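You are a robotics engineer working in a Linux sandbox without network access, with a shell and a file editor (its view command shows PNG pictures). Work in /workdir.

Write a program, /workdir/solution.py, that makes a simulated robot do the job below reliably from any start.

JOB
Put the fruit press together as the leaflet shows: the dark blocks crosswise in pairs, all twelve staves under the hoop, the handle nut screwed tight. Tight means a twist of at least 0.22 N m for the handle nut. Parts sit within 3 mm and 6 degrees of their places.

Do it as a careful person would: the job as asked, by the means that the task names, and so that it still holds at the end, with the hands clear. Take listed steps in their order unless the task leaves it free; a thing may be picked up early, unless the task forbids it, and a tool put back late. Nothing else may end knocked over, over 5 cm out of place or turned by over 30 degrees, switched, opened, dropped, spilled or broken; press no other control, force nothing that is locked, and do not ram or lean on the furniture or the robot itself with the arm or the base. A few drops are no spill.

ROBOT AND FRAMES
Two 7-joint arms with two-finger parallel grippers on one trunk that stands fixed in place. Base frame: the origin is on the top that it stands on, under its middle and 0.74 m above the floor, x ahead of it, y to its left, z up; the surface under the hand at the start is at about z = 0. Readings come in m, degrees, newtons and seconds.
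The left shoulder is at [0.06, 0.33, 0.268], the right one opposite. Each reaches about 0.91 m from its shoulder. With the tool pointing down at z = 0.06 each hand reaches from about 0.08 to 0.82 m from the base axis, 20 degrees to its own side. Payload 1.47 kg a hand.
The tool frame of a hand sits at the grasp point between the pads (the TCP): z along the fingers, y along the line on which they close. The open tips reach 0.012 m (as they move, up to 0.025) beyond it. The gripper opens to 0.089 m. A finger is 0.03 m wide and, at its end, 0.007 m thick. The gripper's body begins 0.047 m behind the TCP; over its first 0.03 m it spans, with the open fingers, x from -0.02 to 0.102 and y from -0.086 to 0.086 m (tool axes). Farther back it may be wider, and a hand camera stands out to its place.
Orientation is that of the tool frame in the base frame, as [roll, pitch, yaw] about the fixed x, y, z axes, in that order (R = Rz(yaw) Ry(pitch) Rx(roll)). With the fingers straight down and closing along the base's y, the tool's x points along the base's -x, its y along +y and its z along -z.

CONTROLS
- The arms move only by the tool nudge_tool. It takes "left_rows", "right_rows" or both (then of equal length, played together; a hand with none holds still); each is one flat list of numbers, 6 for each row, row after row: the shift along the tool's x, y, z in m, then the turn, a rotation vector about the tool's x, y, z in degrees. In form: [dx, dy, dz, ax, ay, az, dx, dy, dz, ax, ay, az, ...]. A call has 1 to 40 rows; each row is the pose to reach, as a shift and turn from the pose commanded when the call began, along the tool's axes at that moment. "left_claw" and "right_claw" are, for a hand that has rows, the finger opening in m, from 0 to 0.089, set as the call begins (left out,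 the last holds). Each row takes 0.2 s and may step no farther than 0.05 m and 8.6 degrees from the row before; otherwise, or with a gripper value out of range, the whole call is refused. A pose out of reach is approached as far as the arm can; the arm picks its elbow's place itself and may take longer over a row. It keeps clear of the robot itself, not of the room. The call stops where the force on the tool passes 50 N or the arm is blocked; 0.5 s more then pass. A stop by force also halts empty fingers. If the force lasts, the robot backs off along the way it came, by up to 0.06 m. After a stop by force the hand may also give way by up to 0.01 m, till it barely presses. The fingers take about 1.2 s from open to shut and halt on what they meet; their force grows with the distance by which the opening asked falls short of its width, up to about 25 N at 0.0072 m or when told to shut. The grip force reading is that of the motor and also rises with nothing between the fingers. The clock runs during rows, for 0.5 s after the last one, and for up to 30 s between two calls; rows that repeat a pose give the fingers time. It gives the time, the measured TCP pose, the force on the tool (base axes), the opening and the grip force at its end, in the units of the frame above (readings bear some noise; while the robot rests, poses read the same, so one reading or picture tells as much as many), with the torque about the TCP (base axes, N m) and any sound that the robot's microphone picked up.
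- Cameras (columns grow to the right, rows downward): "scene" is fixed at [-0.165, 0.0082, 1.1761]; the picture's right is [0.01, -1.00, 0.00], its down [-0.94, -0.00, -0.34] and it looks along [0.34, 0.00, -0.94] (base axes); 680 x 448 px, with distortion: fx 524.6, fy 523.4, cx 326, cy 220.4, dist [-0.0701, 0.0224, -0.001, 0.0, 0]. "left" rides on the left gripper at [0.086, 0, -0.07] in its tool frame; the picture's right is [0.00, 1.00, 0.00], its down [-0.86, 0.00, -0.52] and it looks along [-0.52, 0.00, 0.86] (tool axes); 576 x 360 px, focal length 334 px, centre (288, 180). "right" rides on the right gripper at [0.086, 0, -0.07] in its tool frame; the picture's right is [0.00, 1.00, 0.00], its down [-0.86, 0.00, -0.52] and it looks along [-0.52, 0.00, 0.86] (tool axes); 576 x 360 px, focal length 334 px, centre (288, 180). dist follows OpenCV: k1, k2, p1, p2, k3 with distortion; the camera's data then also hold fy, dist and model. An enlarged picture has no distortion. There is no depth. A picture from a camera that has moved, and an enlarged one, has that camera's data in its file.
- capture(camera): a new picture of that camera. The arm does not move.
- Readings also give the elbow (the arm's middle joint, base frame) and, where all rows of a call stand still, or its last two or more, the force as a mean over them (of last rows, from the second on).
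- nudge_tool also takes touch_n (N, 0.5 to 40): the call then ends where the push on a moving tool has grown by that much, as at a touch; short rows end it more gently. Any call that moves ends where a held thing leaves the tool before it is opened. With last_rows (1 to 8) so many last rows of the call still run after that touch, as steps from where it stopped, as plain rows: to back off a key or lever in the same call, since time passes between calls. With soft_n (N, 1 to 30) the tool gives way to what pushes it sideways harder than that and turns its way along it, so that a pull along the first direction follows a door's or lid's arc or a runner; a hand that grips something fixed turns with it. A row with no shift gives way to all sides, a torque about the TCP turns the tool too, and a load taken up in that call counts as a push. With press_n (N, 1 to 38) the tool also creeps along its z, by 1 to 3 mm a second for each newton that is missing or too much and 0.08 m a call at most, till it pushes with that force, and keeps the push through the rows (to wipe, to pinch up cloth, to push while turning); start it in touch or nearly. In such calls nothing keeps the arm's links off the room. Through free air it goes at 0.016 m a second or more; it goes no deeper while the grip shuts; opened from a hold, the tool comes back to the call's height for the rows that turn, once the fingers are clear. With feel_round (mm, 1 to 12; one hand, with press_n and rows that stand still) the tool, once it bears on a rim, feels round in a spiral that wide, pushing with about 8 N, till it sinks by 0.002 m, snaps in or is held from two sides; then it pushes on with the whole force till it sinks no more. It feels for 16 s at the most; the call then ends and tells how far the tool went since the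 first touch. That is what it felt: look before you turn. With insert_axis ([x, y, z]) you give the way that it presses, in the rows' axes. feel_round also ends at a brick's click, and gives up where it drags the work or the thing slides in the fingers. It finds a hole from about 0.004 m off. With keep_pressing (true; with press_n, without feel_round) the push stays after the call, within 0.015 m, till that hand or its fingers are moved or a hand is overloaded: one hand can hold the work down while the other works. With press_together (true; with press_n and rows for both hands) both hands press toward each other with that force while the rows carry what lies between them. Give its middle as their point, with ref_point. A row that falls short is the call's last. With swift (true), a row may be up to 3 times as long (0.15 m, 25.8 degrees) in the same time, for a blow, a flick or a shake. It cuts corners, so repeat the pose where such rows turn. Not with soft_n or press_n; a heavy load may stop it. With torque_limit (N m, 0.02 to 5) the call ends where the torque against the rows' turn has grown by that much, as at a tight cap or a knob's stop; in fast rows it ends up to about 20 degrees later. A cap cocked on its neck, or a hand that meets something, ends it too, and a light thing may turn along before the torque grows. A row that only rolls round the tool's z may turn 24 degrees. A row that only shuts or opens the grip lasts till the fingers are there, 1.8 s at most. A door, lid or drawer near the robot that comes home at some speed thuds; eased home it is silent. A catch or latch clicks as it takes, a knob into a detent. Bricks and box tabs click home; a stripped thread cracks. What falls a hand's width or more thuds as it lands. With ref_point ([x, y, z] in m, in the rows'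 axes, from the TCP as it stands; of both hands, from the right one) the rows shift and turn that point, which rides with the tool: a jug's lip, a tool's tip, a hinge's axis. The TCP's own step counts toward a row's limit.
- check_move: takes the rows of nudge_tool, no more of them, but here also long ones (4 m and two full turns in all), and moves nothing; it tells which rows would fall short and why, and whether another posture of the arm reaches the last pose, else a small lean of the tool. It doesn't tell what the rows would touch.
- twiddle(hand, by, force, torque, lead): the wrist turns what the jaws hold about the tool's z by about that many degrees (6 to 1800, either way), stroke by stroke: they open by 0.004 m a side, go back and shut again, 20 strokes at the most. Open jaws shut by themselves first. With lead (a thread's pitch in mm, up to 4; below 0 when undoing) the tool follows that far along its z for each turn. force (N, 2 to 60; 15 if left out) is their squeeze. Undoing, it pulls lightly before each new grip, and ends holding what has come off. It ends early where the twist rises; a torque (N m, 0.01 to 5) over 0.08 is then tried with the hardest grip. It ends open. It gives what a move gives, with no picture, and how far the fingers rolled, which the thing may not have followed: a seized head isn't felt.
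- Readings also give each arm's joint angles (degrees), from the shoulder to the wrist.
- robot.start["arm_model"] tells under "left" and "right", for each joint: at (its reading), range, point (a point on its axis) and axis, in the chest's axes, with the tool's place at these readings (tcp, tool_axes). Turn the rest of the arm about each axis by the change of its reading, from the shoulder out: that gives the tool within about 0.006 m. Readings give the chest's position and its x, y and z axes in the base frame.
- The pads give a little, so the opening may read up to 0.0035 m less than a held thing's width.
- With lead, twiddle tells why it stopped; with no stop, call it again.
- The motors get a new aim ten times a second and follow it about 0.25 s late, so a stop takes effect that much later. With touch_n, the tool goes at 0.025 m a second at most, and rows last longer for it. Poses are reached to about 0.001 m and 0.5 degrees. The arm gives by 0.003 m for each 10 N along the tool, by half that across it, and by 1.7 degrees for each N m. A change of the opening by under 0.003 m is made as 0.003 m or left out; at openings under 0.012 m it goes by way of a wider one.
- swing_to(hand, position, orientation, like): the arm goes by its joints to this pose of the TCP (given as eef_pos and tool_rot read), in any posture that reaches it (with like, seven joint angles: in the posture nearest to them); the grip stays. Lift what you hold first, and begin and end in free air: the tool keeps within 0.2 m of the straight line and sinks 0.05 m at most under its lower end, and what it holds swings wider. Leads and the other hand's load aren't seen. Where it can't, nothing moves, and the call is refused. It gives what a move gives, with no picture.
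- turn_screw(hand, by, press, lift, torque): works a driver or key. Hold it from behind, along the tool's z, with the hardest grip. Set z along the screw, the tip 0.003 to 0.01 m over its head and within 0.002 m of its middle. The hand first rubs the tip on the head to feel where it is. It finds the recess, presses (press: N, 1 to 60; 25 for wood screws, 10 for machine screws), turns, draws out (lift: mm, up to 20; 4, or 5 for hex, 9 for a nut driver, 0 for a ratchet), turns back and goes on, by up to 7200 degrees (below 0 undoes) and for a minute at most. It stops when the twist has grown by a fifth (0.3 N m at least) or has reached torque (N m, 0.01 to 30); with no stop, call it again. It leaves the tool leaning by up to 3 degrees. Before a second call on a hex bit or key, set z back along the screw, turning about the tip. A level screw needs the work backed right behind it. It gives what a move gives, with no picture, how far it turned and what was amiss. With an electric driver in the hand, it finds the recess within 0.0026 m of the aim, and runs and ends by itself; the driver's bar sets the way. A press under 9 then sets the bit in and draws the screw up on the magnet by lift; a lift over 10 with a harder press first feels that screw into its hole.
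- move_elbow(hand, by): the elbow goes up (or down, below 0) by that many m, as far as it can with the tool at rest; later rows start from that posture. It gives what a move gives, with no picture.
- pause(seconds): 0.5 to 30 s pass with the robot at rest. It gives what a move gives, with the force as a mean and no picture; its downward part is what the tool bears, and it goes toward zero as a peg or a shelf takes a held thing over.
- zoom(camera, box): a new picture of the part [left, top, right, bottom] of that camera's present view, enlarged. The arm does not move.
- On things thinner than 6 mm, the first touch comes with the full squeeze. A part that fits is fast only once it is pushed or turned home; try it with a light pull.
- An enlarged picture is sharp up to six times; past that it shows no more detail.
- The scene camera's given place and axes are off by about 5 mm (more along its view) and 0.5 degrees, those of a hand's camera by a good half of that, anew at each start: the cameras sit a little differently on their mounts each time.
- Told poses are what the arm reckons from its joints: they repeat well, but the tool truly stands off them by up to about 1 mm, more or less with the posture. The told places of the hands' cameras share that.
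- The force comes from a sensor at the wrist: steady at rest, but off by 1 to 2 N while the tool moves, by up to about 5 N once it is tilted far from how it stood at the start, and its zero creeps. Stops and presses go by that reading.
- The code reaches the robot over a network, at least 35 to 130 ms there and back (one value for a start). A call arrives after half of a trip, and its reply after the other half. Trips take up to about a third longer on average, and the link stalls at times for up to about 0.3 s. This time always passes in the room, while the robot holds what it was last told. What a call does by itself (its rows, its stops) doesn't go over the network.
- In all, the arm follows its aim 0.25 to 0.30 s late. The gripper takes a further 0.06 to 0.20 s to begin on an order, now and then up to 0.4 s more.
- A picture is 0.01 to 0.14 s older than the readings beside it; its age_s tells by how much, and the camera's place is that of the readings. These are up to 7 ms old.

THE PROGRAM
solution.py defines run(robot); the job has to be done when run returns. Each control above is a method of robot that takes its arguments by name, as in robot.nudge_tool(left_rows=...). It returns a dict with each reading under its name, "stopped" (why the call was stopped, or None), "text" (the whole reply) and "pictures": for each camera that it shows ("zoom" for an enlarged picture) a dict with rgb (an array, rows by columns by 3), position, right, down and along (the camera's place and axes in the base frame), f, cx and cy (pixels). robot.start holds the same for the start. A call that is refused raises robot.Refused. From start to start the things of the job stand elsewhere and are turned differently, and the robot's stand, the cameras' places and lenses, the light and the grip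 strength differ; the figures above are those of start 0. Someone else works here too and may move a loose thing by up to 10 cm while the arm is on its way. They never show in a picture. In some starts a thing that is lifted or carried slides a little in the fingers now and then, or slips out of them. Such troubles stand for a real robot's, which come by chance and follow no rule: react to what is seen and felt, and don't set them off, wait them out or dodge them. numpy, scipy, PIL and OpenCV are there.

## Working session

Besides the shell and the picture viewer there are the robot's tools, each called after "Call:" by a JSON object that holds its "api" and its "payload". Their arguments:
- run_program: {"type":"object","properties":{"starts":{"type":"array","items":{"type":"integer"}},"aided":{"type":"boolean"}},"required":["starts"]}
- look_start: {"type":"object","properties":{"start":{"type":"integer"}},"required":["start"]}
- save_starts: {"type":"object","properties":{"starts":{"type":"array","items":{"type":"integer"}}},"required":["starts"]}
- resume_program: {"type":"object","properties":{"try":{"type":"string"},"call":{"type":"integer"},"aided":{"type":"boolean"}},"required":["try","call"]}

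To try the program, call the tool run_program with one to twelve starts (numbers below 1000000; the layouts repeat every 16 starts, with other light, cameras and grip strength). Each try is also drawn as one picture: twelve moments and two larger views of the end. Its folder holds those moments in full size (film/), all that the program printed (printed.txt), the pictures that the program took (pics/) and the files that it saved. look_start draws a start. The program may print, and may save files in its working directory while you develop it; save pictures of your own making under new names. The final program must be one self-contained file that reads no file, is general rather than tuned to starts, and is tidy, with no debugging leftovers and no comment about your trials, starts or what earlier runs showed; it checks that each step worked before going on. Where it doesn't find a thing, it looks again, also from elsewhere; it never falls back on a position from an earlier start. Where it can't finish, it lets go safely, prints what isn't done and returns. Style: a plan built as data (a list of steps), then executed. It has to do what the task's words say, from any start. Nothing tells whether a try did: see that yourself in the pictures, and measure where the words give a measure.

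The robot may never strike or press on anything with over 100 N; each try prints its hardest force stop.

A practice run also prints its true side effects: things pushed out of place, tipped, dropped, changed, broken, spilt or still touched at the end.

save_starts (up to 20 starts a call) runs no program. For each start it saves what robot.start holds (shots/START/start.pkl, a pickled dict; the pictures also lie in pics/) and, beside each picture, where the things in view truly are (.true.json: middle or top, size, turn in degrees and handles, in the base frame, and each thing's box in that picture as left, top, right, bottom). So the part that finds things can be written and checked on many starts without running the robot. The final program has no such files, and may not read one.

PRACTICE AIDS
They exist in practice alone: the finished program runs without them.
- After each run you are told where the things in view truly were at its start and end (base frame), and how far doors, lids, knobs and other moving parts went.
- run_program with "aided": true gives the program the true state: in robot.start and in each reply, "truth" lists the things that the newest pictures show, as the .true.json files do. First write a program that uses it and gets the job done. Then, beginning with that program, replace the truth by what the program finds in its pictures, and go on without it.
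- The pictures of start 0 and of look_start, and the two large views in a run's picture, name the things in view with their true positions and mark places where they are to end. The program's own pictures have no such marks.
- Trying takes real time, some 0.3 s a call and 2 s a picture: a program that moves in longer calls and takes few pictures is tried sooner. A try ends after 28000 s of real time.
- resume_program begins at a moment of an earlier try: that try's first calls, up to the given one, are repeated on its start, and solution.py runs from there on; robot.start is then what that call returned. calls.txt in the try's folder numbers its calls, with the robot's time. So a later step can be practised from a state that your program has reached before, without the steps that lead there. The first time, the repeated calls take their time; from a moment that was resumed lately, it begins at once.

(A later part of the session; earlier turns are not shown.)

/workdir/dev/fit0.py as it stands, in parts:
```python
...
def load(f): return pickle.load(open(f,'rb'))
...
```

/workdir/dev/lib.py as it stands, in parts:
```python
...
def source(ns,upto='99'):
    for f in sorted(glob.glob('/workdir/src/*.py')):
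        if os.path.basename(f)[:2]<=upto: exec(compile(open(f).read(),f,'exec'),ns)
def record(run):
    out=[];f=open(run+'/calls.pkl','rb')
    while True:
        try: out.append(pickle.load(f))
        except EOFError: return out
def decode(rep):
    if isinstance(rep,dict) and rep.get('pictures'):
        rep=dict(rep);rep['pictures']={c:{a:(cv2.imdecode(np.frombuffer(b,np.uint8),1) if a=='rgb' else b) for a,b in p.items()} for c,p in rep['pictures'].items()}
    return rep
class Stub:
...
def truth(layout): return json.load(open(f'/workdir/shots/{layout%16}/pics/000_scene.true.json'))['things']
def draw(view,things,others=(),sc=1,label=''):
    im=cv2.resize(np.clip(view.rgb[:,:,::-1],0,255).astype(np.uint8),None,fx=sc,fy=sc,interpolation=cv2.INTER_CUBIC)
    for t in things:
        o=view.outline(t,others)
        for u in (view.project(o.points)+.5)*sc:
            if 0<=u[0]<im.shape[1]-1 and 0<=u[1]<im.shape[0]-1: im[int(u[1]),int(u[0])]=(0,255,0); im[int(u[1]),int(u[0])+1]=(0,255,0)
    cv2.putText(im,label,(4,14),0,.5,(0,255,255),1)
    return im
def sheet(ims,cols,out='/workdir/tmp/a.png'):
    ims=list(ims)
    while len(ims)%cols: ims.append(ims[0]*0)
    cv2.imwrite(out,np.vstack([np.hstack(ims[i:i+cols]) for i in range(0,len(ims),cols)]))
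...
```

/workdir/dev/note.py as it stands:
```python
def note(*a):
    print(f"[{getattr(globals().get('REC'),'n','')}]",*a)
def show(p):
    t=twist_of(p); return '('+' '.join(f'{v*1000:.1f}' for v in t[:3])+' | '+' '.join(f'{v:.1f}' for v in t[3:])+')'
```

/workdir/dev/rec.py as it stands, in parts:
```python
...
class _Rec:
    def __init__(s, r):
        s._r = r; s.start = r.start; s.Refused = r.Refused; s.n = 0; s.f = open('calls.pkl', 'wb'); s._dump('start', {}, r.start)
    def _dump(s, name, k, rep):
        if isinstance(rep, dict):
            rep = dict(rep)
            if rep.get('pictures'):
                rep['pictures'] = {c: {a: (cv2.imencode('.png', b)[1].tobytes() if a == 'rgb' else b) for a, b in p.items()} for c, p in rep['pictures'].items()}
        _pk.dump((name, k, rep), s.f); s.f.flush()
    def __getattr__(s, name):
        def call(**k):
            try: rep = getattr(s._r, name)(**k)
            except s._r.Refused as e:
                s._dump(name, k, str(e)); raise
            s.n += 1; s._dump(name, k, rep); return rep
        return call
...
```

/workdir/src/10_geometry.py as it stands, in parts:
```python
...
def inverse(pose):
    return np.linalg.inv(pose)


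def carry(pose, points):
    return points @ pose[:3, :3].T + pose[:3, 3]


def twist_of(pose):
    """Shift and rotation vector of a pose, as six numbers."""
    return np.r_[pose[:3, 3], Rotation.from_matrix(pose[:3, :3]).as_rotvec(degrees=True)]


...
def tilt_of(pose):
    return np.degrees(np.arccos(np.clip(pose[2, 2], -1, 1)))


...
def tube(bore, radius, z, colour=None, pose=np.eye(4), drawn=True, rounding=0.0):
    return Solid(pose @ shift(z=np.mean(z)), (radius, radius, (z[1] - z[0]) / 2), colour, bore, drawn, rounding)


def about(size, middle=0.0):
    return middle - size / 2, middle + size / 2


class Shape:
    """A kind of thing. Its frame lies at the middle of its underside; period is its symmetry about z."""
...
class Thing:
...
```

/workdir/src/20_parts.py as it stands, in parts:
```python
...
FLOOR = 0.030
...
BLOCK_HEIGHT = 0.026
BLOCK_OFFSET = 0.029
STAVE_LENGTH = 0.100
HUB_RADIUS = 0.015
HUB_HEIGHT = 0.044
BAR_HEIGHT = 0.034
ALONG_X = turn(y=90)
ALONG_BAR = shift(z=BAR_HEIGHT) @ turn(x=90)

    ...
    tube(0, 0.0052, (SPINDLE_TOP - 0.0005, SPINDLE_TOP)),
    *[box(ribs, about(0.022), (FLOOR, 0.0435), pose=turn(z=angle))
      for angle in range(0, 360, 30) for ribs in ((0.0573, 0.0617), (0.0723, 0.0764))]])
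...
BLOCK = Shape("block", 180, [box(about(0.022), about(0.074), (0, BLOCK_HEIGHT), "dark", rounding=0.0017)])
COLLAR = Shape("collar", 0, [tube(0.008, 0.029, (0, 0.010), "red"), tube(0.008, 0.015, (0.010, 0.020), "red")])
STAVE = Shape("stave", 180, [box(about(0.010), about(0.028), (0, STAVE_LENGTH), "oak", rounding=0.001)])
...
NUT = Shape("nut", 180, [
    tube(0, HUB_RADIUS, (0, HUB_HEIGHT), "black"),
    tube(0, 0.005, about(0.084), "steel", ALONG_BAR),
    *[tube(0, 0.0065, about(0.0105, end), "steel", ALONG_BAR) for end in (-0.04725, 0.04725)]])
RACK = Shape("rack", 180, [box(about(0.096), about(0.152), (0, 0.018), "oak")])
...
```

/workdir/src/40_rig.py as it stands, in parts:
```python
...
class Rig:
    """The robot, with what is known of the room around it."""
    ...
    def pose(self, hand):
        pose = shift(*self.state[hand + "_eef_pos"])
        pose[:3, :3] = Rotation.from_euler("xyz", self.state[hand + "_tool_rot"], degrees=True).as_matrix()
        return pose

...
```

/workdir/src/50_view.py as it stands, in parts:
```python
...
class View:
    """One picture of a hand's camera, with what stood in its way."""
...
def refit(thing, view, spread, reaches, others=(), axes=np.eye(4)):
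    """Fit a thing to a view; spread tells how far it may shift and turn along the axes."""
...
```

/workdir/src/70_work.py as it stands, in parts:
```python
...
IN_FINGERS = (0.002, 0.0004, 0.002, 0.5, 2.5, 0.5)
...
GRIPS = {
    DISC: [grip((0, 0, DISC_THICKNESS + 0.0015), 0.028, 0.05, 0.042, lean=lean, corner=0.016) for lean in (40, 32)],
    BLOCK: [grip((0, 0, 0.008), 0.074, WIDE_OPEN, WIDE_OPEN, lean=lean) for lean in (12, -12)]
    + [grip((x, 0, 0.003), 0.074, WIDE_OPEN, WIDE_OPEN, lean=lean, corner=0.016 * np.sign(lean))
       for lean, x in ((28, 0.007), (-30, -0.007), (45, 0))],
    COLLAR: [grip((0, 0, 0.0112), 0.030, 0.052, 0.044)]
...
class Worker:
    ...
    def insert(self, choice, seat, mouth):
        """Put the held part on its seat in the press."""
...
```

```bash
cd /workdir; cat runs/012_start39/printed.txt | cut -c1-200 | head -150; ls runs/017_start39 runs/017_start39/pics
```

```text
[25] turn pan [2.8 2.8 3.1]
[25] calib right 5 [-0.0017 -0.0014  0.0043 -0.2249  0.0673  0.2798] [0.2915 0.1452] -0.9 [0.88 0.94 0.89 0.9  0.94]
[36] turn pan [2.7 2.7 3. ]
[36] calib left 5 [-0.0021 -0.0023 -0.0004 -0.2922  0.2397  0.118 ] [0.2896 0.1465] -0.6 [0.9  0.87 0.93 0.91 0.93]
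[36] turn spout [-0.9 -0.8  0.5]
[36] leaflet 2.3324814438819885
[36] walls -0.5098454204058459 0.791 [('pole', [0.0, 0.0], 0), ('pan', [0.29, 0.146], -91), ('leaflet', [0.568, 0.149], 0), ('rack', [0.488, -0.085], 171), ('rack', [0.473, 0.251], -1), ('disc', [0.53
[36] == disc left 0.72 0
[39] examine disc (-1.7 1.4 0.6 | 0.0 -0.1 -0.1) [0.95 0.88 0.79]
[42] examine disc (0.4 1.5 0.0 | 0.0 -0.0 -0.0) [0.04 0.08 0.71]
[42] TROUBLE the disc is not where it was
[46] seek disc ['(624.0 408.5 -0.0 | -0.0 0.0 0.2)']
[46] == disc left 0.41 0
[48] examine disc (-0.3 0.3 0.4 | 0.0 -0.1 -0.0) [0.96 0.89 0.68]
[51] examine disc (-0.2 -0.3 0.5 | -0.0 0.0 -0.0) [0.96 0.81 0.62]
[52] width 0.0283 [0.4 1.2 1. ]
[53] in hand (0.7 0.0 0.2 | -0.0 -0.1 0.0) [0.98 0.78 0.68]
[55] lifted 0.0283 [ 0.5  0.8 -0.8] None
[59] in hand (-0.0 0.9 -0.1 | 0.1 0.4 -0.0) [0.92 0.79 0.78]
[59] pan (-0.3 -0.2 -0.5 | 0.0 0.0 0.0) [0.97 0.67 0.13]
[65] in hand (0.2 -0.9 0.5 | -0.2 -0.3 0.0) [0.95 0.79 0.78]
[65] pan (1.0 -0.1 -1.1 | -0.1 -0.0 0.0) [0.99 0.89 0.24]
[66] seat (-1.0 0.1 81.0 | -0.2 0.1 0.1) [-0.5 -0.2 -1.2] True
[68] in hand (-1.2 -0.8 0.1 | -0.4 4.5 -0.0) [0.93 0.82 0.77]
[68] pan (-0.5 0.1 -1.0 | 0.0 0.1 0.0) [0.99 1.   0.17]
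[75] in hand (0.1 -0.3 0.2 | -0.1 0.1 0.0) [0.95 0.84 0.76]
[75] pan (0.4 -0.2 -1.0 | -0.1 -0.1 0.0) [0.99 0.9  0.28]
[76] seat (-0.2 -0.3 4.0 | -0.0 0.2 0.1) [ 0.5  1.1 -1.1] True
[79] pan (-0.2 0.1 0.6 | 0.0 0.1 0.0) [0.88 0.88 0.61]
[79] placed (0.8 0.1 0.3 | 0.1 -0.2 -0.0) [0.86 0.92 0.53]
[79] == block left 0.71 0
[82] examine block (-1.4 0.1 0.1 | 0.0 0.3 -0.2) [1.   0.99 1.  ]
[85] examine block (-0.4 0.3 -0.1 | 0.0 0.0 -0.0) [1.   0.88 1.  ]
[86] width 0.074 [ 0.  -0.1  0.7]
[87] in hand (0.3 0.2 -0.6 | 0.1 0.3 0.1) [1.   0.85 0.99]
[89] lifted 0.074 [0.3 0.1 0.1] None
[93] in hand (-0.2 0.1 -0.6 | -0.0 2.9 0.1) [0.92 0.93 1.  ]
[93] pan (-1.0 -0.2 0.3 | -0.0 -0.0 -0.0) [0.88 0.88 0.65]
[96] in hand (-0.0 0.2 0.1 | 0.0 0.1 0.0) [0.66 0.81 0.62]
[96] pan (-0.1 0.0 0.2 | -0.0 -0.1 -0.0) [0.94 0.92 0.47]
[97] seat (0.4 -0.1 -0.6 | 0.0 -0.2 -0.1) [-0.2 -0.2  0.3] True
[100] pan (0.2 -0.1 0.4 | -0.0 0.0 0.0) [0.89 0.9  0.75]
[100] placed (0.8 -0.4 0.0 | 0.0 -0.0 0.3) [0.86 0.97 0.85]
[100] == block right 1.18 0
[103] examine block (-1.1 -1.8 -0.1 | 0.0 0.4 -0.2) [1. 1. 1.]
[106] examine block (-0.4 -0.2 0.2 | 0.0 0.1 0.1) [0.89 1.   1.  ]
[107] width 0.074 [0.5 0.2 0.1]
[108] in hand (0.1 0.2 -0.8 | 0.1 2.9 -0.1) [0.95 0.98 1.  ]
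[110] lifted 0.074 [ 0.3 -0.2 -0.4] None
[114] in hand (-1.3 -0.2 -0.4 | -0.0 2.9 -0.2) [0.98 0.91 0.88]
[114] pan (2.8 2.3 0.3 | 0.1 0.1 -0.3) [0.92 0.92 0.62]
[119] in hand (0.2 -0.2 0.0 | -0.0 -0.9 -0.0) [0.99 0.83 0.6 ]
[119] pan (0.1 -0.0 0.1 | 0.1 0.0 -0.0) [0.97 0.99 0.44]
[120] seat (-0.5 -0.0 0.2 | 0.1 -0.1 -0.0) [ 0.8 -0.4  0.1] True
[123] pan (-0.2 0.1 0.2 | 0.0 0.1 0.0) [0.92 0.95 0.74]
[123] placed (0.4 -0.5 0.1 | 0.0 -0.0 0.0) [0.97 0.98 0.84]
[123] == block left 1.34 3
[126] examine block (-0.9 1.3 -0.4 | 0.0 0.4 0.2) [1.  0.9 1. ]
[129] examine block (-0.0 0.2 -0.4 | -0.1 -0.4 -0.2) [0.99 0.7  1.  ]
[130] width 0.074 [0.  0.9 0.2]
[131] in hand (-0.1 -0.4 0.1 | -0.1 -0.4 -0.0) [0.99 0.55 0.95]
[133] lifted 0.074 [0.  1.1 0. ] None
[135] in hand (0.1 -0.4 0.1 | -0.1 -0.7 0.0) [0.99 0.99 0.95]
[135] pan (-2.3 -1.4 -0.6 | -0.1 0.1 0.3) [0.85 0.92 0.51]
[142] in hand (-0.4 0.1 0.4 | 0.1 -0.2 0.1) [0.99 1.   0.95]
[142] pan (0.5 0.3 -0.2 | -0.3 0.1 0.0) [0.73 0.99 0.62]
[143] seat (-0.5 -0.3 0.0 | 0.0 0.3 0.1) [0.  1.1 0. ] True
[146] pan (-0.2 -0.3 -0.5 | -0.1 0.1 -0.0) [0.84 0.95 0.47]
[146] placed (-1.0 -0.6 -0.2 | 0.0 -0.1 0.2) [0.91 1.   1.  ]
[146] == block left 1.97 3
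[148] examine block (-1.9 -0.8 -0.6 | -0.0 0.2 0.2) [0.99 0.96 1.  ]
[151] examine block (0.1 0.4 0.1 | -0.1 -0.4 -0.0) [0.99 0.88 1.  ]
[152] width 0.074 [-0.1  1.2  0.2]
[153] in hand (-0.1 -0.2 0.1 | -0.0 -0.4 -0.2) [0.98 0.9  0.95]
[155] lifted 0.074 [-0.1  1.  -0.4] None
[159] in hand (0.5 -0.2 0.1 | -0.0 -0.4 -0.1) [0.99 0.99 0.95]
[159] pan (-0.1 0.0 -0.5 | 0.0 0.1 0.1) [0.96 0.86 0.31]
[163] in hand (-0.2 -0.1 -0.1 | 0.1 -0.4 -0.0) [1.   0.99 0.73]
[163] pan (-0.0 -0.1 -0.6 | -0.1 0.1 0.2) [0.87 1.   0.14]
[164] seat (-1.1 0.1 1.6 | 0.0 -0.1 0.1) [0.1 1.  0.3] True
[167] pan (-0.2 0.3 -0.7 | 0.0 0.1 -0.2) [0.95 1.   0.21]
[167] placed (-1.7 0.1 -0.4 | 0.1 -0.2 0.0) [0.94 0.89 0.78]
[167] == collar left 0.63 1
[172] examine collar (-2.5 0.4 0.5 | 0.1 -0.1 -0.0) [1. 1. 1.]
[175] examine collar (-0.2 0.3 0.3 | 0.0 -0.0 -0.0) [0.92 1.   0.92]
[176] width 0.0288 [ 0.2  0.4 -0.2]
[177] in hand (1.0 0.3 0.2 | -0.0 0.2 -0.0) [0.85 1.   0.63]
[179] lifted 0.0288 [-0.1  0.7 -2.4] None
[181] in hand (0.8 -0.3 -0.2 | 0.0 -0.2 0.0) [0.84 1.   0.65]
[181] pan (1.0 -1.4 0.2 | 0.0 -0.0 -0.0) [0.84 0.87 0.62]
[187] in hand (0.7 0.4 -0.3 | -0.1 -1.2 0.0) [0.87 1.   0.64]
[187] pan (-0.4 -0.1 0.2 | -0.1 -0.0 -0.0) [0.88 0.88 0.6 ]
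[188] seat (-0.0 0.1 0.4 | 0.1 0.0 -0.2) [ 0.3  1.1 -2.1] True
[191] pan (-0.2 0.1 0.4 | 0.0 0.1 -0.0) [0.88 0.89 0.67]
[191] placed (0.4 0.0 0.1 | 0.0 -0.2 -0.0) [0.94 1.   0.78]
[191] == stave left 0.2 0
[194] examine stave (-3.7 0.0 -0.2 | 0.2 0.2 0.3) [0.95 1.   0.75]
[197] examine stave (-0.0 -0.3 -0.6 | 0.2 -0.2 -0.0) [0.94 0.97 0.71]
[198] width 0.01 [0.3 0.  0.4]
[199] in hand (-0.0 0.5 0.3 | 0.4 0.0 -0.0) [0. 0. 0.]
[201] lifted 0.01 [ 0.1 -0.1  0. ] None
[205] in hand (-0.1 -0.7 1.2 | -0.9 0.3 0.1) [0.93 0.93 0.58]
[205] pan (-0.1 -0.2 0.2 | 0.0 -0.1 0.1) [0.87 0.99 0.64]
[209] in hand (0.0 -0.0 1.1 | 0.6 -0.0 0.0) [0.96 0.96 0.58]
[209] pan (0.1 -0.3 0.3 | 0.1 -0.0 -0.1) [0.75 0.98 0.43]
[210] seat (0.5 -0.0 0.4 | -0.2 0.0 -0.0) [-0.1  0.3  0.5] True
[213] pan (0.1 0.0 0.0 | 0.1 -0.0 0.0) [0.8  0.98 0.54]
[213] placed (0.2 -1.0 -0.0 | 0.1 0.1 0.3) [0.95 0.97 1.  ]
[213] == stave left 0.32 0
[216] examine stave (0.2 0.5 0.1 | 0.1 0.1 0.0) [0.94 0.97 0.87]
[219] examine stave (-0.3 0.4 0.1 | 0.4 -0.0 0.1) [0.85 0.97 0.88]
[220] width 0.01 [0.  0.1 0.3]
[221] in hand (-0.0 0.2 0.1 | 0.1 0.0 -0.0) [0. 0. 0.]
[223] lifted 0.01 [ 0.1 -0.1 -0.1] None
[225] in hand (0.0 -0.6 0.9 | 0.0 0.0 0.0) [0.97 0.9  0.58]
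[225] pan (0.5 1.1 -0.0 | 0.1 0.1 0.1) [0.89 0.98 0.6 ]
[232] in hand (-0.2 -0.7 0.4 | -0.1 0.1 -0.0) [1.   0.89 0.59]
[232] pan (0.3 0.0 0.1 | 0.1 0.1 0.1) [0.8  0.97 0.35]
[233] seat (0.6 -0.7 -0.1 | 0.2 -0.2 -0.2) [-0.5 -0.6  0.4] True
[236] pan (-0.2 -0.1 -0.1 | 0.1 0.1 -0.1) [0.89 0.97 0.5 ]
[236] placed (0.2 0.4 0.2 | -0.2 -0.1 0.3) [0.97 0.94 1.  ]
[236] == stave left 0.39 0
[239] examine stave (0.3 1.0 0.2 | 0.1 -0.1 -0.0) [0.84 1.   0.98]
[242] examine stave (-0.1 -0.1 0.6 | 0.2 -0.0 -0.1) [0.8  0.94 0.82]
[243] width 0.01 [-0.2  0.   0.2]
[244] in hand (-0.1 -0.5 0.9 | 0.3 -0.1 -0.1) [0.95 0.89 0.49]
[246] lifted 0.01 [ 0.   0.2 -0.1] None
[250] in hand (-0.2 -0.6 0.4 | -0.8 -0.0 -0.1) [0.85 0.9  0.56]
[250] pan (-0.4 -0.3 0.0 | 0.1 0.0 0.1) [0.88 1.   0.6 ]
[257] in hand (-0.3 -1.1 0.3 | -0.0 -0.0 -0.1) [1.   0.91 0.59]
[257] pan (0.4 -0.3 0.1 | 0.1 0.1 -0.1) [0.8  0.99 0.41]
[258] seat (0.5 -0.0 -0.6 | 0.1 -0.1 -0.3) [-0.2  0.1  0.9] True
[261] pan (0.1 0.2 -0.0 | 0.1 0.0 0.1) [0.84 0.98 0.51]
[261] placed (0.2 -1.8 0.1 | -0.1 0.5 0.0) [0.99 0.96 1.  ]
[261] == stave left 0.4 0
[264] examine stave (-0.1 -0.1 0.1 | -0.2 0.3 0.1) [0.85 0.99 0.77]
[267] examine stave (-0.5 -0.5 0.6 | -0.6 -0.1 0.1) [0.95 0.94 0.68]
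[268] width 0.01 [-0.1  0.1  0.3]
[269] in hand (0.0 -2.8 -2.0 | -2.6 -0.1 -0.0) [0.89 0.89 0.47]
[271] lifted 0.01 [ 0.  -0.1  0. ] None
[275] in hand (0.2 -1.4 -0.7 | -1.0 0.2 0.1) [0.94 0.96 0.58]
[275] pan (-0.4 -0.2 -0.2 | 0.1 -0.0 -0.0) [0.88 0.98 0.55]
[280] in hand (-0.1 -2.3 -1.4 | -2.3 -0.0 -0.0) [0.89 0.8  0.3 ]
[280] pan (0.3 -0.2 0.1 | 0.1 0.0 -0.0) [0.81 0.99 0.37]
[281] seat (0.2 0.4 0.2 | -0.0 -0.1 -0.1) [-0.4  0.1  0.8] True
[284] pan (-0.4 0.1 -0.0 | 0.1 -0.0 0.0) [0.83 1.   0.45]
[284] placed (-1.7 -0.8 -0.0 | 0.1 0.9 -0.7) [0.86 1.   0.57]
[284] == stave left 0.52 0
[287] examine stave (0.5 -1.6 0.0 | 0.0 -0.1 -0.1) [0.93 0.99 0.78]
[290] examine stave (0.1 1.8 0.2 | -0.3 -0.1 -0.1) [0.97 0.96 0.87]
runs/017_start39:
calls.pkl
calls.txt
film
film.png
pics
printed.txt
solution.py
state_20_535.pkl

runs/017_start39/pics:
542_right.json
542_right.png
547_zoom.json
547_zoom.png
550_right.json
550_right.png
552_right.json
552_right.png
556_right.json
556_right.png
564_zoom.json
564_zoom.png
568_right.json
568_right.png
570_right.json
570_right.png
574_right.json
574_right.png
579_right.json
579_right.png
581_right.json
581_right.png
585_zoom.json
585_zoom.png
588_right.json
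588_right.png
590_right.json
590_right.png
597_right.json
597_right.png
601_right.json
601_right.png
605_right.json
605_right.png
612_right.json
612_right.png
```

```bash
cd /workdir; cat > dev/t_nut.py <<'E'
import sys;sys.path.insert(0,'/workdir/dev')
from lib import *
source(globals());exec(open('dev/note.py').read())
run='runs/017_start39';d=pickle.load(open(run+'/state_20_535.pkl','rb'))
rec=record(run);st=pickle.load(open('shots/7/start.pkl','rb'))
rig=Rig(Stub(dict(st,**d['st'])));rig.camera_error=d['err'];rig.table_colour=d['tc'];vs={}
for n,(name,k,rep) in enumerate(rec[1:],1):
    if 'left_eef_pos' in rep: rig.state=rep
    if name in('capture','zoom'): vs[n]=View(rig,k['camera'],decode(rep)['pictures']['zoom' if name=='zoom' else k['camera']])
print(list(vs))
ims=[]
for r,kr in ((0,0),(.0015,.001),(.0025,.001),(.0025,.002),(.0035,.002)):
    sh=Shape("nut", 180, [tube(0, HUB_RADIUS, (0, HUB_HEIGHT/2), "black"),tube(0, HUB_RADIUS, (HUB_HEIGHT/2-r-.001, HUB_HEIGHT), "black",rounding=r),
    tube(0, 0.005, about(0.084), "steel", ALONG_BAR),
    *[tube(0, 0.0065, about(0.0105, end), "steel", ALONG_BAR,rounding=kr) for end in (-0.04725, 0.04725)]])
    for n in (45,47,53,57):
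        v=vs[n];t=Thing(sh,vs[45].tool@inverse(GRIPS[NUT][0].pose));t.pose[2,3]=0
        t.pose=v.tool@inverse(vs[45].tool)@t.pose
        m=refit(t,v,IN_FINGERS,(0.003, 0.002, 0.001, 0.0006, 0.0004),axes=v.tool);print(r,kr,n,show(inverse(t.pose)@m.pose),np.round(m[1:],2))
        if r==.0025 and kr==.002: ims.append(draw(v,[Thing(sh,m.pose)]))
sheet(ims,2)
E
python3 dev/t_nut.py
```

```text
[5, 8, 10, 14, 22, 25, 27, 31, 36, 38, 42, 45, 47, 53, 57, 61, 68]
0 0 45 (-0.2 -0.3 -1.9 | -0.5 0.2 -0.4) [0.9  0.87 0.81]
0 0 47 (-0.3 0.2 -2.1 | -0.1 -0.3 -0.6) [0.87 0.85 0.72]
0 0 53 (0.6 -0.4 -1.9 | -0.3 -0.1 -0.2) [0.87 0.85 0.71]
0 0 57 (0.6 -0.4 -0.2 | 0.1 0.3 -0.3) [0.79 0.84 0.69]
0.0015 0.001 45 (-0.2 -0.6 -1.0 | -0.1 0.1 -0.3) [0.91 0.87 0.82]
0.0015 0.001 47 (-0.6 -1.6 -0.6 | -1.0 -0.0 -0.3) [0.82 0.84 0.72]
0.0015 0.001 53 (0.6 -1.3 -0.7 | -0.7 0.1 -0.2) [0.93 0.85 0.7 ]
0.0015 0.001 57 (0.6 -0.7 -0.8 | -0.7 0.2 -0.3) [0.82 0.84 0.7 ]
0.0025 0.001 45 (-0.2 -0.7 -0.4 | -0.0 0.2 -0.3) [0.92 0.87 0.81]
0.0025 0.001 47 (-0.6 -1.1 -0.3 | -0.4 -0.0 -0.4) [0.83 0.85 0.7 ]
0.0025 0.001 53 (0.5 -1.6 -0.1 | -0.6 0.2 -0.2) [0.89 0.85 0.7 ]
0.0025 0.001 57 (0.6 -0.9 -0.2 | -0.5 0.1 -0.3) [0.82 0.84 0.69]
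0.0025 0.002 45 (-0.2 -0.8 -0.6 | -1.0 0.1 -0.2) [0.91 0.87 0.84]
0.0025 0.002 47 (-0.6 -0.8 -0.7 | -1.0 -0.1 -0.4) [0.8  0.86 0.73]
0.0025 0.002 53 (0.5 -1.0 -0.6 | -0.8 0.1 -0.1) [0.87 0.86 0.72]
0.0025 0.002 57 (0.6 -0.5 -0.6 | -0.9 0.1 -0.2) [0.78 0.84 0.72]
0.0035 0.002 45 (-0.2 -0.9 0.0 | -0.7 0.1 -0.2) [0.87 0.87 0.83]
0.0035 0.002 47 (-0.6 -1.0 -0.0 | -0.9 -0.1 -0.3) [0.78 0.87 0.73]
0.0035 0.002 53 (0.6 -1.2 0.1 | -0.6 0.0 -0.0) [0.82 0.86 0.72]
0.0035 0.002 57 (0.6 -0.7 0.1 | -0.7 0.2 -0.2) [0.75 0.84 0.71]
```

View /workdir/tmp/a.png

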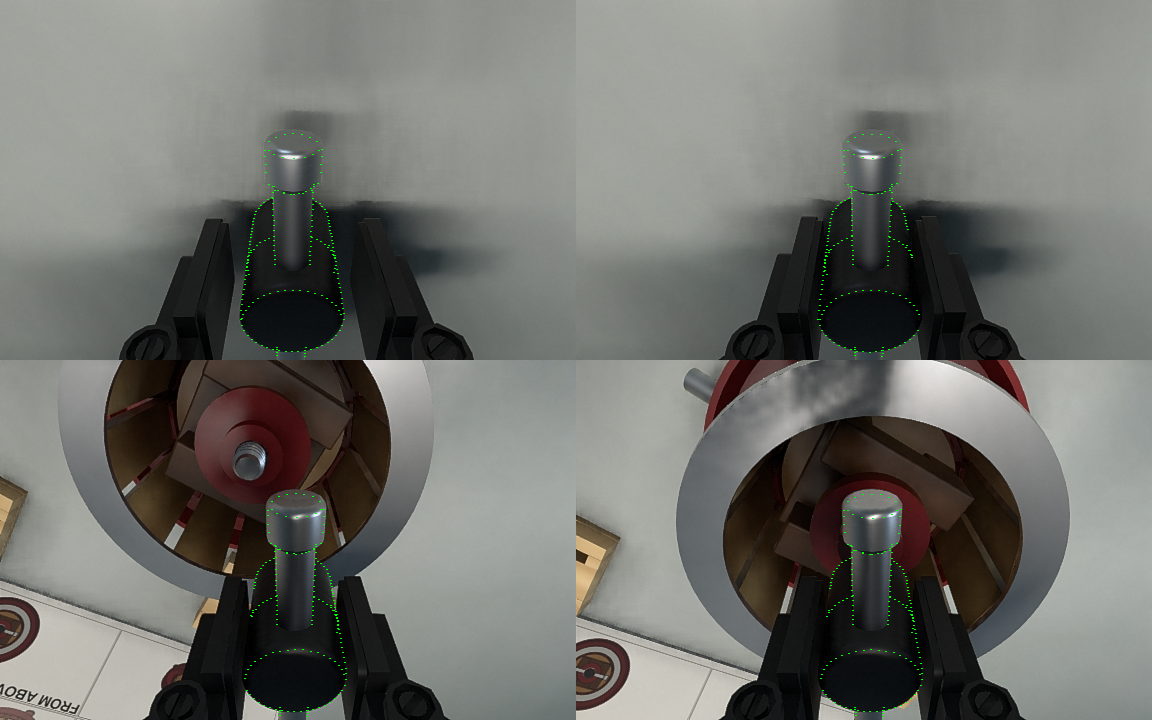

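```bash
cd /workdir; python3 - <<'E'
import sys;sys.path.insert(0,'/workdir/dev')
from lib import *
rec=record('runs/012_start39')
for n in (205,280,281,114):
    name,k,rep=rec[n]
    print(n,name,list(rep.keys()))
    t=rep.get('truth');print(type(t), str(t)[:900]);print(rep['text'][:900] if n==281 else '')
E
```

```text
205 capture ['stopped', 'text', 'taken', 'truth', 'pictures']
<class 'list'> [{'name': 'press pan', 'centre': [0.29, 0.138, 0.068], 'size': [0.206, 0.223, 0.135], 'yaw': 179.0, 'tilt': 0, 'foot_top_z': [0.0, 0.135]}, {'name': 'oak stave', 'centre': [0.442, 0.302, 0.056], 'size': [0.01, 0.028, 0.1], 'yaw': 0.0, 'tilt': 0, 'foot_top_z': [0.006, 0.106]}, {'name': 'oak stave', 'centre': [0.442, 0.252, 0.056], 'size': [0.01, 0.028, 0.1], 'yaw': 0.0, 'tilt': 0, 'foot_top_z': [0.006, 0.106]}, {'name': 'oak stave', 'centre': [0.442, 0.202, 0.056], 'size': [0.01, 0.028, 0.1], 'yaw': 0.0, 'tilt': 0, 'foot_top_z': [0.006, 0.106]}, {'name': 'oak stave', 'centre': [0.29, 0.079, 0.202], 'size': [0.01, 0.028, 0.1], 'yaw': -90.0, 'tilt': 0, 'foot_top_z': [0.152, 0.252]}, {'name': 'oak stave', 'centre': [0.498, 0.252, 0.056], 'size': [0.01, 0.028, 0.1], 'yaw': 0.0, 'tilt': 0, 'foot_top_z': [0.006, 0.106]}, {'name': 'oak stave', 'centre': [0.498, 0.202, 0.056], 'size': [0.01, 0.02

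280 capture ['stopped', 'text', 'taken', 'truth', 'pictures']
<class 'list'> [{'name': 'press pan', 'centre': [0.29, 0.138, 0.068], 'size': [0.206, 0.223, 0.135], 'yaw': 179.0, 'tilt': 0, 'foot_top_z': [0.0, 0.135]}, {'name': 'oak stave', 'centre': [0.442, 0.302, 0.056], 'size': [0.01, 0.028, 0.1], 'yaw': 0.0, 'tilt': 0, 'foot_top_z': [0.006, 0.106]}, {'name': 'oak stave', 'centre': [0.442, 0.252, 0.056], 'size': [0.01, 0.028, 0.1], 'yaw': 0.0, 'tilt': 0, 'foot_top_z': [0.006, 0.106]}, {'name': 'oak stave', 'centre': [0.348, 0.112, 0.08], 'size': [0.01, 0.028, 0.1], 'yaw': -30.0, 'tilt': 0, 'foot_top_z': [0.03, 0.13]}, {'name': 'oak stave', 'centre': [0.289, 0.079, 0.08], 'size': [0.01, 0.028, 0.1], 'yaw': -90.0, 'tilt': 0, 'foot_top_z': [0.03, 0.13]}, {'name': 'oak stave', 'centre': [0.357, 0.146, 0.08], 'size': [0.01, 0.028, 0.1], 'yaw': -1.0, 'tilt': 0, 'foot_top_z': [0.03, 0.13]}, {'name': 'oak stave', 'centre': [0.323, 0.088, 0.103], 'size': [0.01, 0.028, 0.

281 nudge_tool ['stopped', 'text', 'clock', 'left_eef_pos', 'left_tool_rot', 'left_contact_force', 'left_torque', 'left_opening', 'left_grasp_force', 'left_joint angles', 'left_elbow', 'right_eef_pos', 'right_tool_rot', 'right_contact_force', 'right_torque', 'right_opening', 'right_grasp_force', 'right_joint angles', 'right_elbow', "left joints allow a turn about the tool's z of", 'chest position', 'chest axes', 'stopped in row 8 (left hand)', 'truth', 'pictures']
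<class 'list'> [{'name': 'press pan', 'centre': [0.29, 0.138, 0.068], 'size': [0.206, 0.223, 0.135], 'yaw': 179.0, 'tilt': 0, 'foot_top_z': [0.0, 0.135]}, {'name': 'oak stave', 'centre': [0.442, 0.302, 0.056], 'size': [0.01, 0.028, 0.1], 'yaw': 0.0, 'tilt': 0, 'foot_top_z': [0.006, 0.106]}, {'name': 'oak stave', 'centre': [0.442, 0.252, 0.056], 'size': [0.01, 0.028, 0.1], 'yaw': 0.0, 'tilt': 0, 'foot_top_z': [0.006, 0.106]}, {'name': 'oak stave', 'centre': [0.348, 0.112, 0.08], 'size': [0.01, 0.028, 0.1], 'yaw': -30.0, 'tilt': 0, 'foot_top_z': [0.03, 0.13]}, {'name': 'oak stave', 'centre': [0.289, 0.079, 0.08], 'size': [0.01, 0.028, 0.1], 'yaw': -90.0, 'tilt': 0, 'foot_top_z': [0.03, 0.13]}, {'name': 'oak stave', 'centre': [0.357, 0.146, 0.08], 'size': [0.01, 0.028, 0.1], 'yaw': -1.0, 'tilt': 0, 'foot_top_z': [0.03, 0.13]}, {'name': 'oak stave', 'centre': [0.323, 0.088, 0.08], 'size': [0.01, 0.028, 0.1
clock: 422.6
left_eef_pos: [0.3217, 0.0877, 0.1287]
left_tool_rot: [-179.8, 1.5, -151.0]
left_contact_force: [-0.4, 0.1, 0.8]
left_torque: [0.05, -0.02, 0.01]
left_opening: 0.01
left_grasp_force: 20.9
left_joint angles: [41.6, -13.5, 1.9, 149.1, -1.4, 43.7, -106.6]
left_elbow: [0.046, 0.3398, 0.565]
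right_eef_pos: [0.4403, -0.3351, 0.3606]
right_tool_rot: [179.9, 0.0, -90.0]
right_contact_force: [0.2, -0.2, -0.8]
right_torque: [0.03, 0.03, -0.01]
right_opening: 0.0888
right_grasp_force: 0.1
right_joint angles: [-1.4, -18.6, 0.5, 114.0, 0.2, 84.7, 89.0]
right_elbow: [0.0172, -0.3281, 0.5629]
left joints allow a turn about the tool's z of: [70.0, -330.0]
chest position: [0.0, -0.0, 0.268]
chest axes: [[1.0, 0.0, 0.0], [0.0, 1.0, 0.0], [0.0, 0.0, 1.0]]
stopped in row 8 (left hand): the force on the tool changed by as much as was asked; the commanded pose now lies on the row's line, as far a
114 capture ['stopped', 'text', 'taken', 'truth', 'pictures']
<class 'list'> [{'name': 'press pan', 'centre': [0.29, 0.138, 0.068], 'size': [0.206, 0.223, 0.135], 'yaw': 179.0, 'tilt': 0, 'foot_top_z': [0.0, 0.135]}, {'name': 'oak stave', 'centre': [0.442, 0.302, 0.056], 'size': [0.01, 0.028, 0.1], 'yaw': 0.0, 'tilt': 0, 'foot_top_z': [0.006, 0.106]}, {'name': 'oak stave', 'centre': [0.442, 0.252, 0.056], 'size': [0.01, 0.028, 0.1], 'yaw': 0.0, 'tilt': 0, 'foot_top_z': [0.006, 0.106]}, {'name': 'oak stave', 'centre': [0.442, 0.202, 0.056], 'size': [0.01, 0.028, 0.1], 'yaw': 0.0, 'tilt': 0, 'foot_top_z': [0.006, 0.106]}, {'name': 'oak stave', 'centre': [0.498, 0.302, 0.056], 'size': [0.01, 0.028, 0.1], 'yaw': 0.0, 'tilt': 0, 'foot_top_z': [0.006, 0.106]}, {'name': 'oak stave', 'centre': [0.498, 0.252, 0.056], 'size': [0.01, 0.028, 0.1], 'yaw': 0.0, 'tilt': 0, 'foot_top_z': [0.006, 0.106]}, {'name': 'oak stave', 'centre': [0.498, 0.202, 0.056], 'size': [0.01, 0.028
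```

```bash
cd /workdir; python3 - <<'E'
import re
p='src/20_parts.py';s=open(p).read()
s=s.replace('''    tube(0, HUB_RADIUS, (0, HUB_HEIGHT), "black"),
    tube(0, 0.005, about(0.084), "steel", ALONG_BAR),
    *[tube(0, 0.0065, about(0.0105, end), "steel", ALONG_BAR) for end in (-0.04725, 0.04725)]])''','''    tube(0, HUB_RADIUS, (0, 0.022), "black"),
    tube(0, HUB_RADIUS, (0.0185, HUB_HEIGHT), "black", rounding=0.0025),
    tube(0, 0.005, about(0.084), "steel", ALONG_BAR),
    *[tube(0, 0.0065, about(0.0115, end), "steel", ALONG_BAR, rounding=0.001) for end in (-0.04725, 0.04725)]])''')
s=s.replace('''BLOCK_OFFSET = 0.029
''','''BLOCK_OFFSET = 0.029
COLLAR_HEIGHT = 0.020
RIB_TOP = 0.0435
HOOP_DEPTH = 0.015
THREAD_START = 0.129
THREAD_PITCH = 0.002
''')
s=s.replace("(FLOOR, 0.0435), pose","(FLOOR, RIB_TOP), pose").replace("(0.010, 0.020), \"red\")","(0.010, COLLAR_HEIGHT), \"red\")")
open(p,'w').write(s)
E
cat > dev/note.py <<'E'
def note(*a):
    print(f"[{getattr(globals().get('REC'),'n',0)+globals().get('N0',0)}]",*a)
def show(p):
    t=twist_of(p); return '('+' '.join(f'{v*1000:.1f}' for v in t[:3])+' | '+' '.join(f'{v:.1f}' for v in t[3:])+')'
def off(thing,pose=None):
    tr=getattr(globals().get('REC'),'truth',None)
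    if not tr: return ''
    pose=thing.pose if pose is None else pose;m=carry(pose,thing.shape.middle)
    key={'collar':'collar','disc':'disc','nut':'nut','hoop':'hoop','block':'block','stave':'oak stave','pan':'pan','rack':'rack'}[thing.shape.name]
    c=[t for t in tr if key in t['name'] and 'centre' in t]
    if not c: return 'T?'
    t=min(c,key=lambda t:np.linalg.norm(m-t['centre']));d=pose[:3,:3].T@(m-t['centre'])*1000
    return 'T[%.1f %.1f %.1f tilt %s/%.0f]'%(*d,t.get('tilt'),min(tilt_of(pose),180-tilt_of(pose)))
E
python3 - <<'E'
p='/workdir/dev/rec.py';s=open(p).read()
s=s.replace("s.n += 1; s._dump(name, k, rep); return rep","s.n += 1; s._dump(name, k, rep); s.truth = rep.get('truth'); return rep")
s=s.replace("s.n = 0;","s.n = 0; s.truth = None;")
open(p,'w').write(s)
E
python3 - <<'E'
import sys;sys.path.insert(0,'/workdir/dev')
from lib import *
rec=record('/workdir/runs/012_start39')
print(rec[281][2]["stopped"])
rec=record('/workdir/runs/017_start39')
print(rec[62][2]["text"][-700:])
print(set(t['name'] for L in range(16) for t in truth(L)))
E
```

```text
stopped in row 8 (left hand): the force on the tool changed by as much as was asked; the commanded pose now lies on the row's line, as far along as the tool got
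ol_rot: [180.0, -0.3, 90.0]
left_contact_force: [0.0, 0.0, -0.4]
left_torque: [0.0, 0.0, 0.02]
left_opening: 0.0199
left_grasp_force: 0.1
left_joint angles: [-29.1, -48.0, -14.3, 132.2, -10.8, 94.7, 50.3]
left_elbow: [-0.107, 0.2519, 0.502]
right_eef_pos: [0.2915, 0.1455, 0.1652]
right_tool_rot: [180.0, 0.5, 165.0]
right_contact_force: [-2.6, -3.6, 1.2]
right_torque: [0.09, 0.11, 0.03]
right_opening: 0.0312
right_grasp_force: 21.1
right_joint angles: [53.1, 15.0, 12.1, 109.2, -4.4, 56.2, -97.8]
right_elbow: [0.1261, -0.223, 0.5379]
right joints allow a turn about the tool's z of: [280.0, -80.0]
chest position: [0.0, -0.0, 0.268]
chest axes: [[1.0, 0.0, 0.0], [0.0, 1.0, 0.0], [0.0, 0.0, 1.0]]
{'oak stave', 'press pan', 'dark press block'}
```

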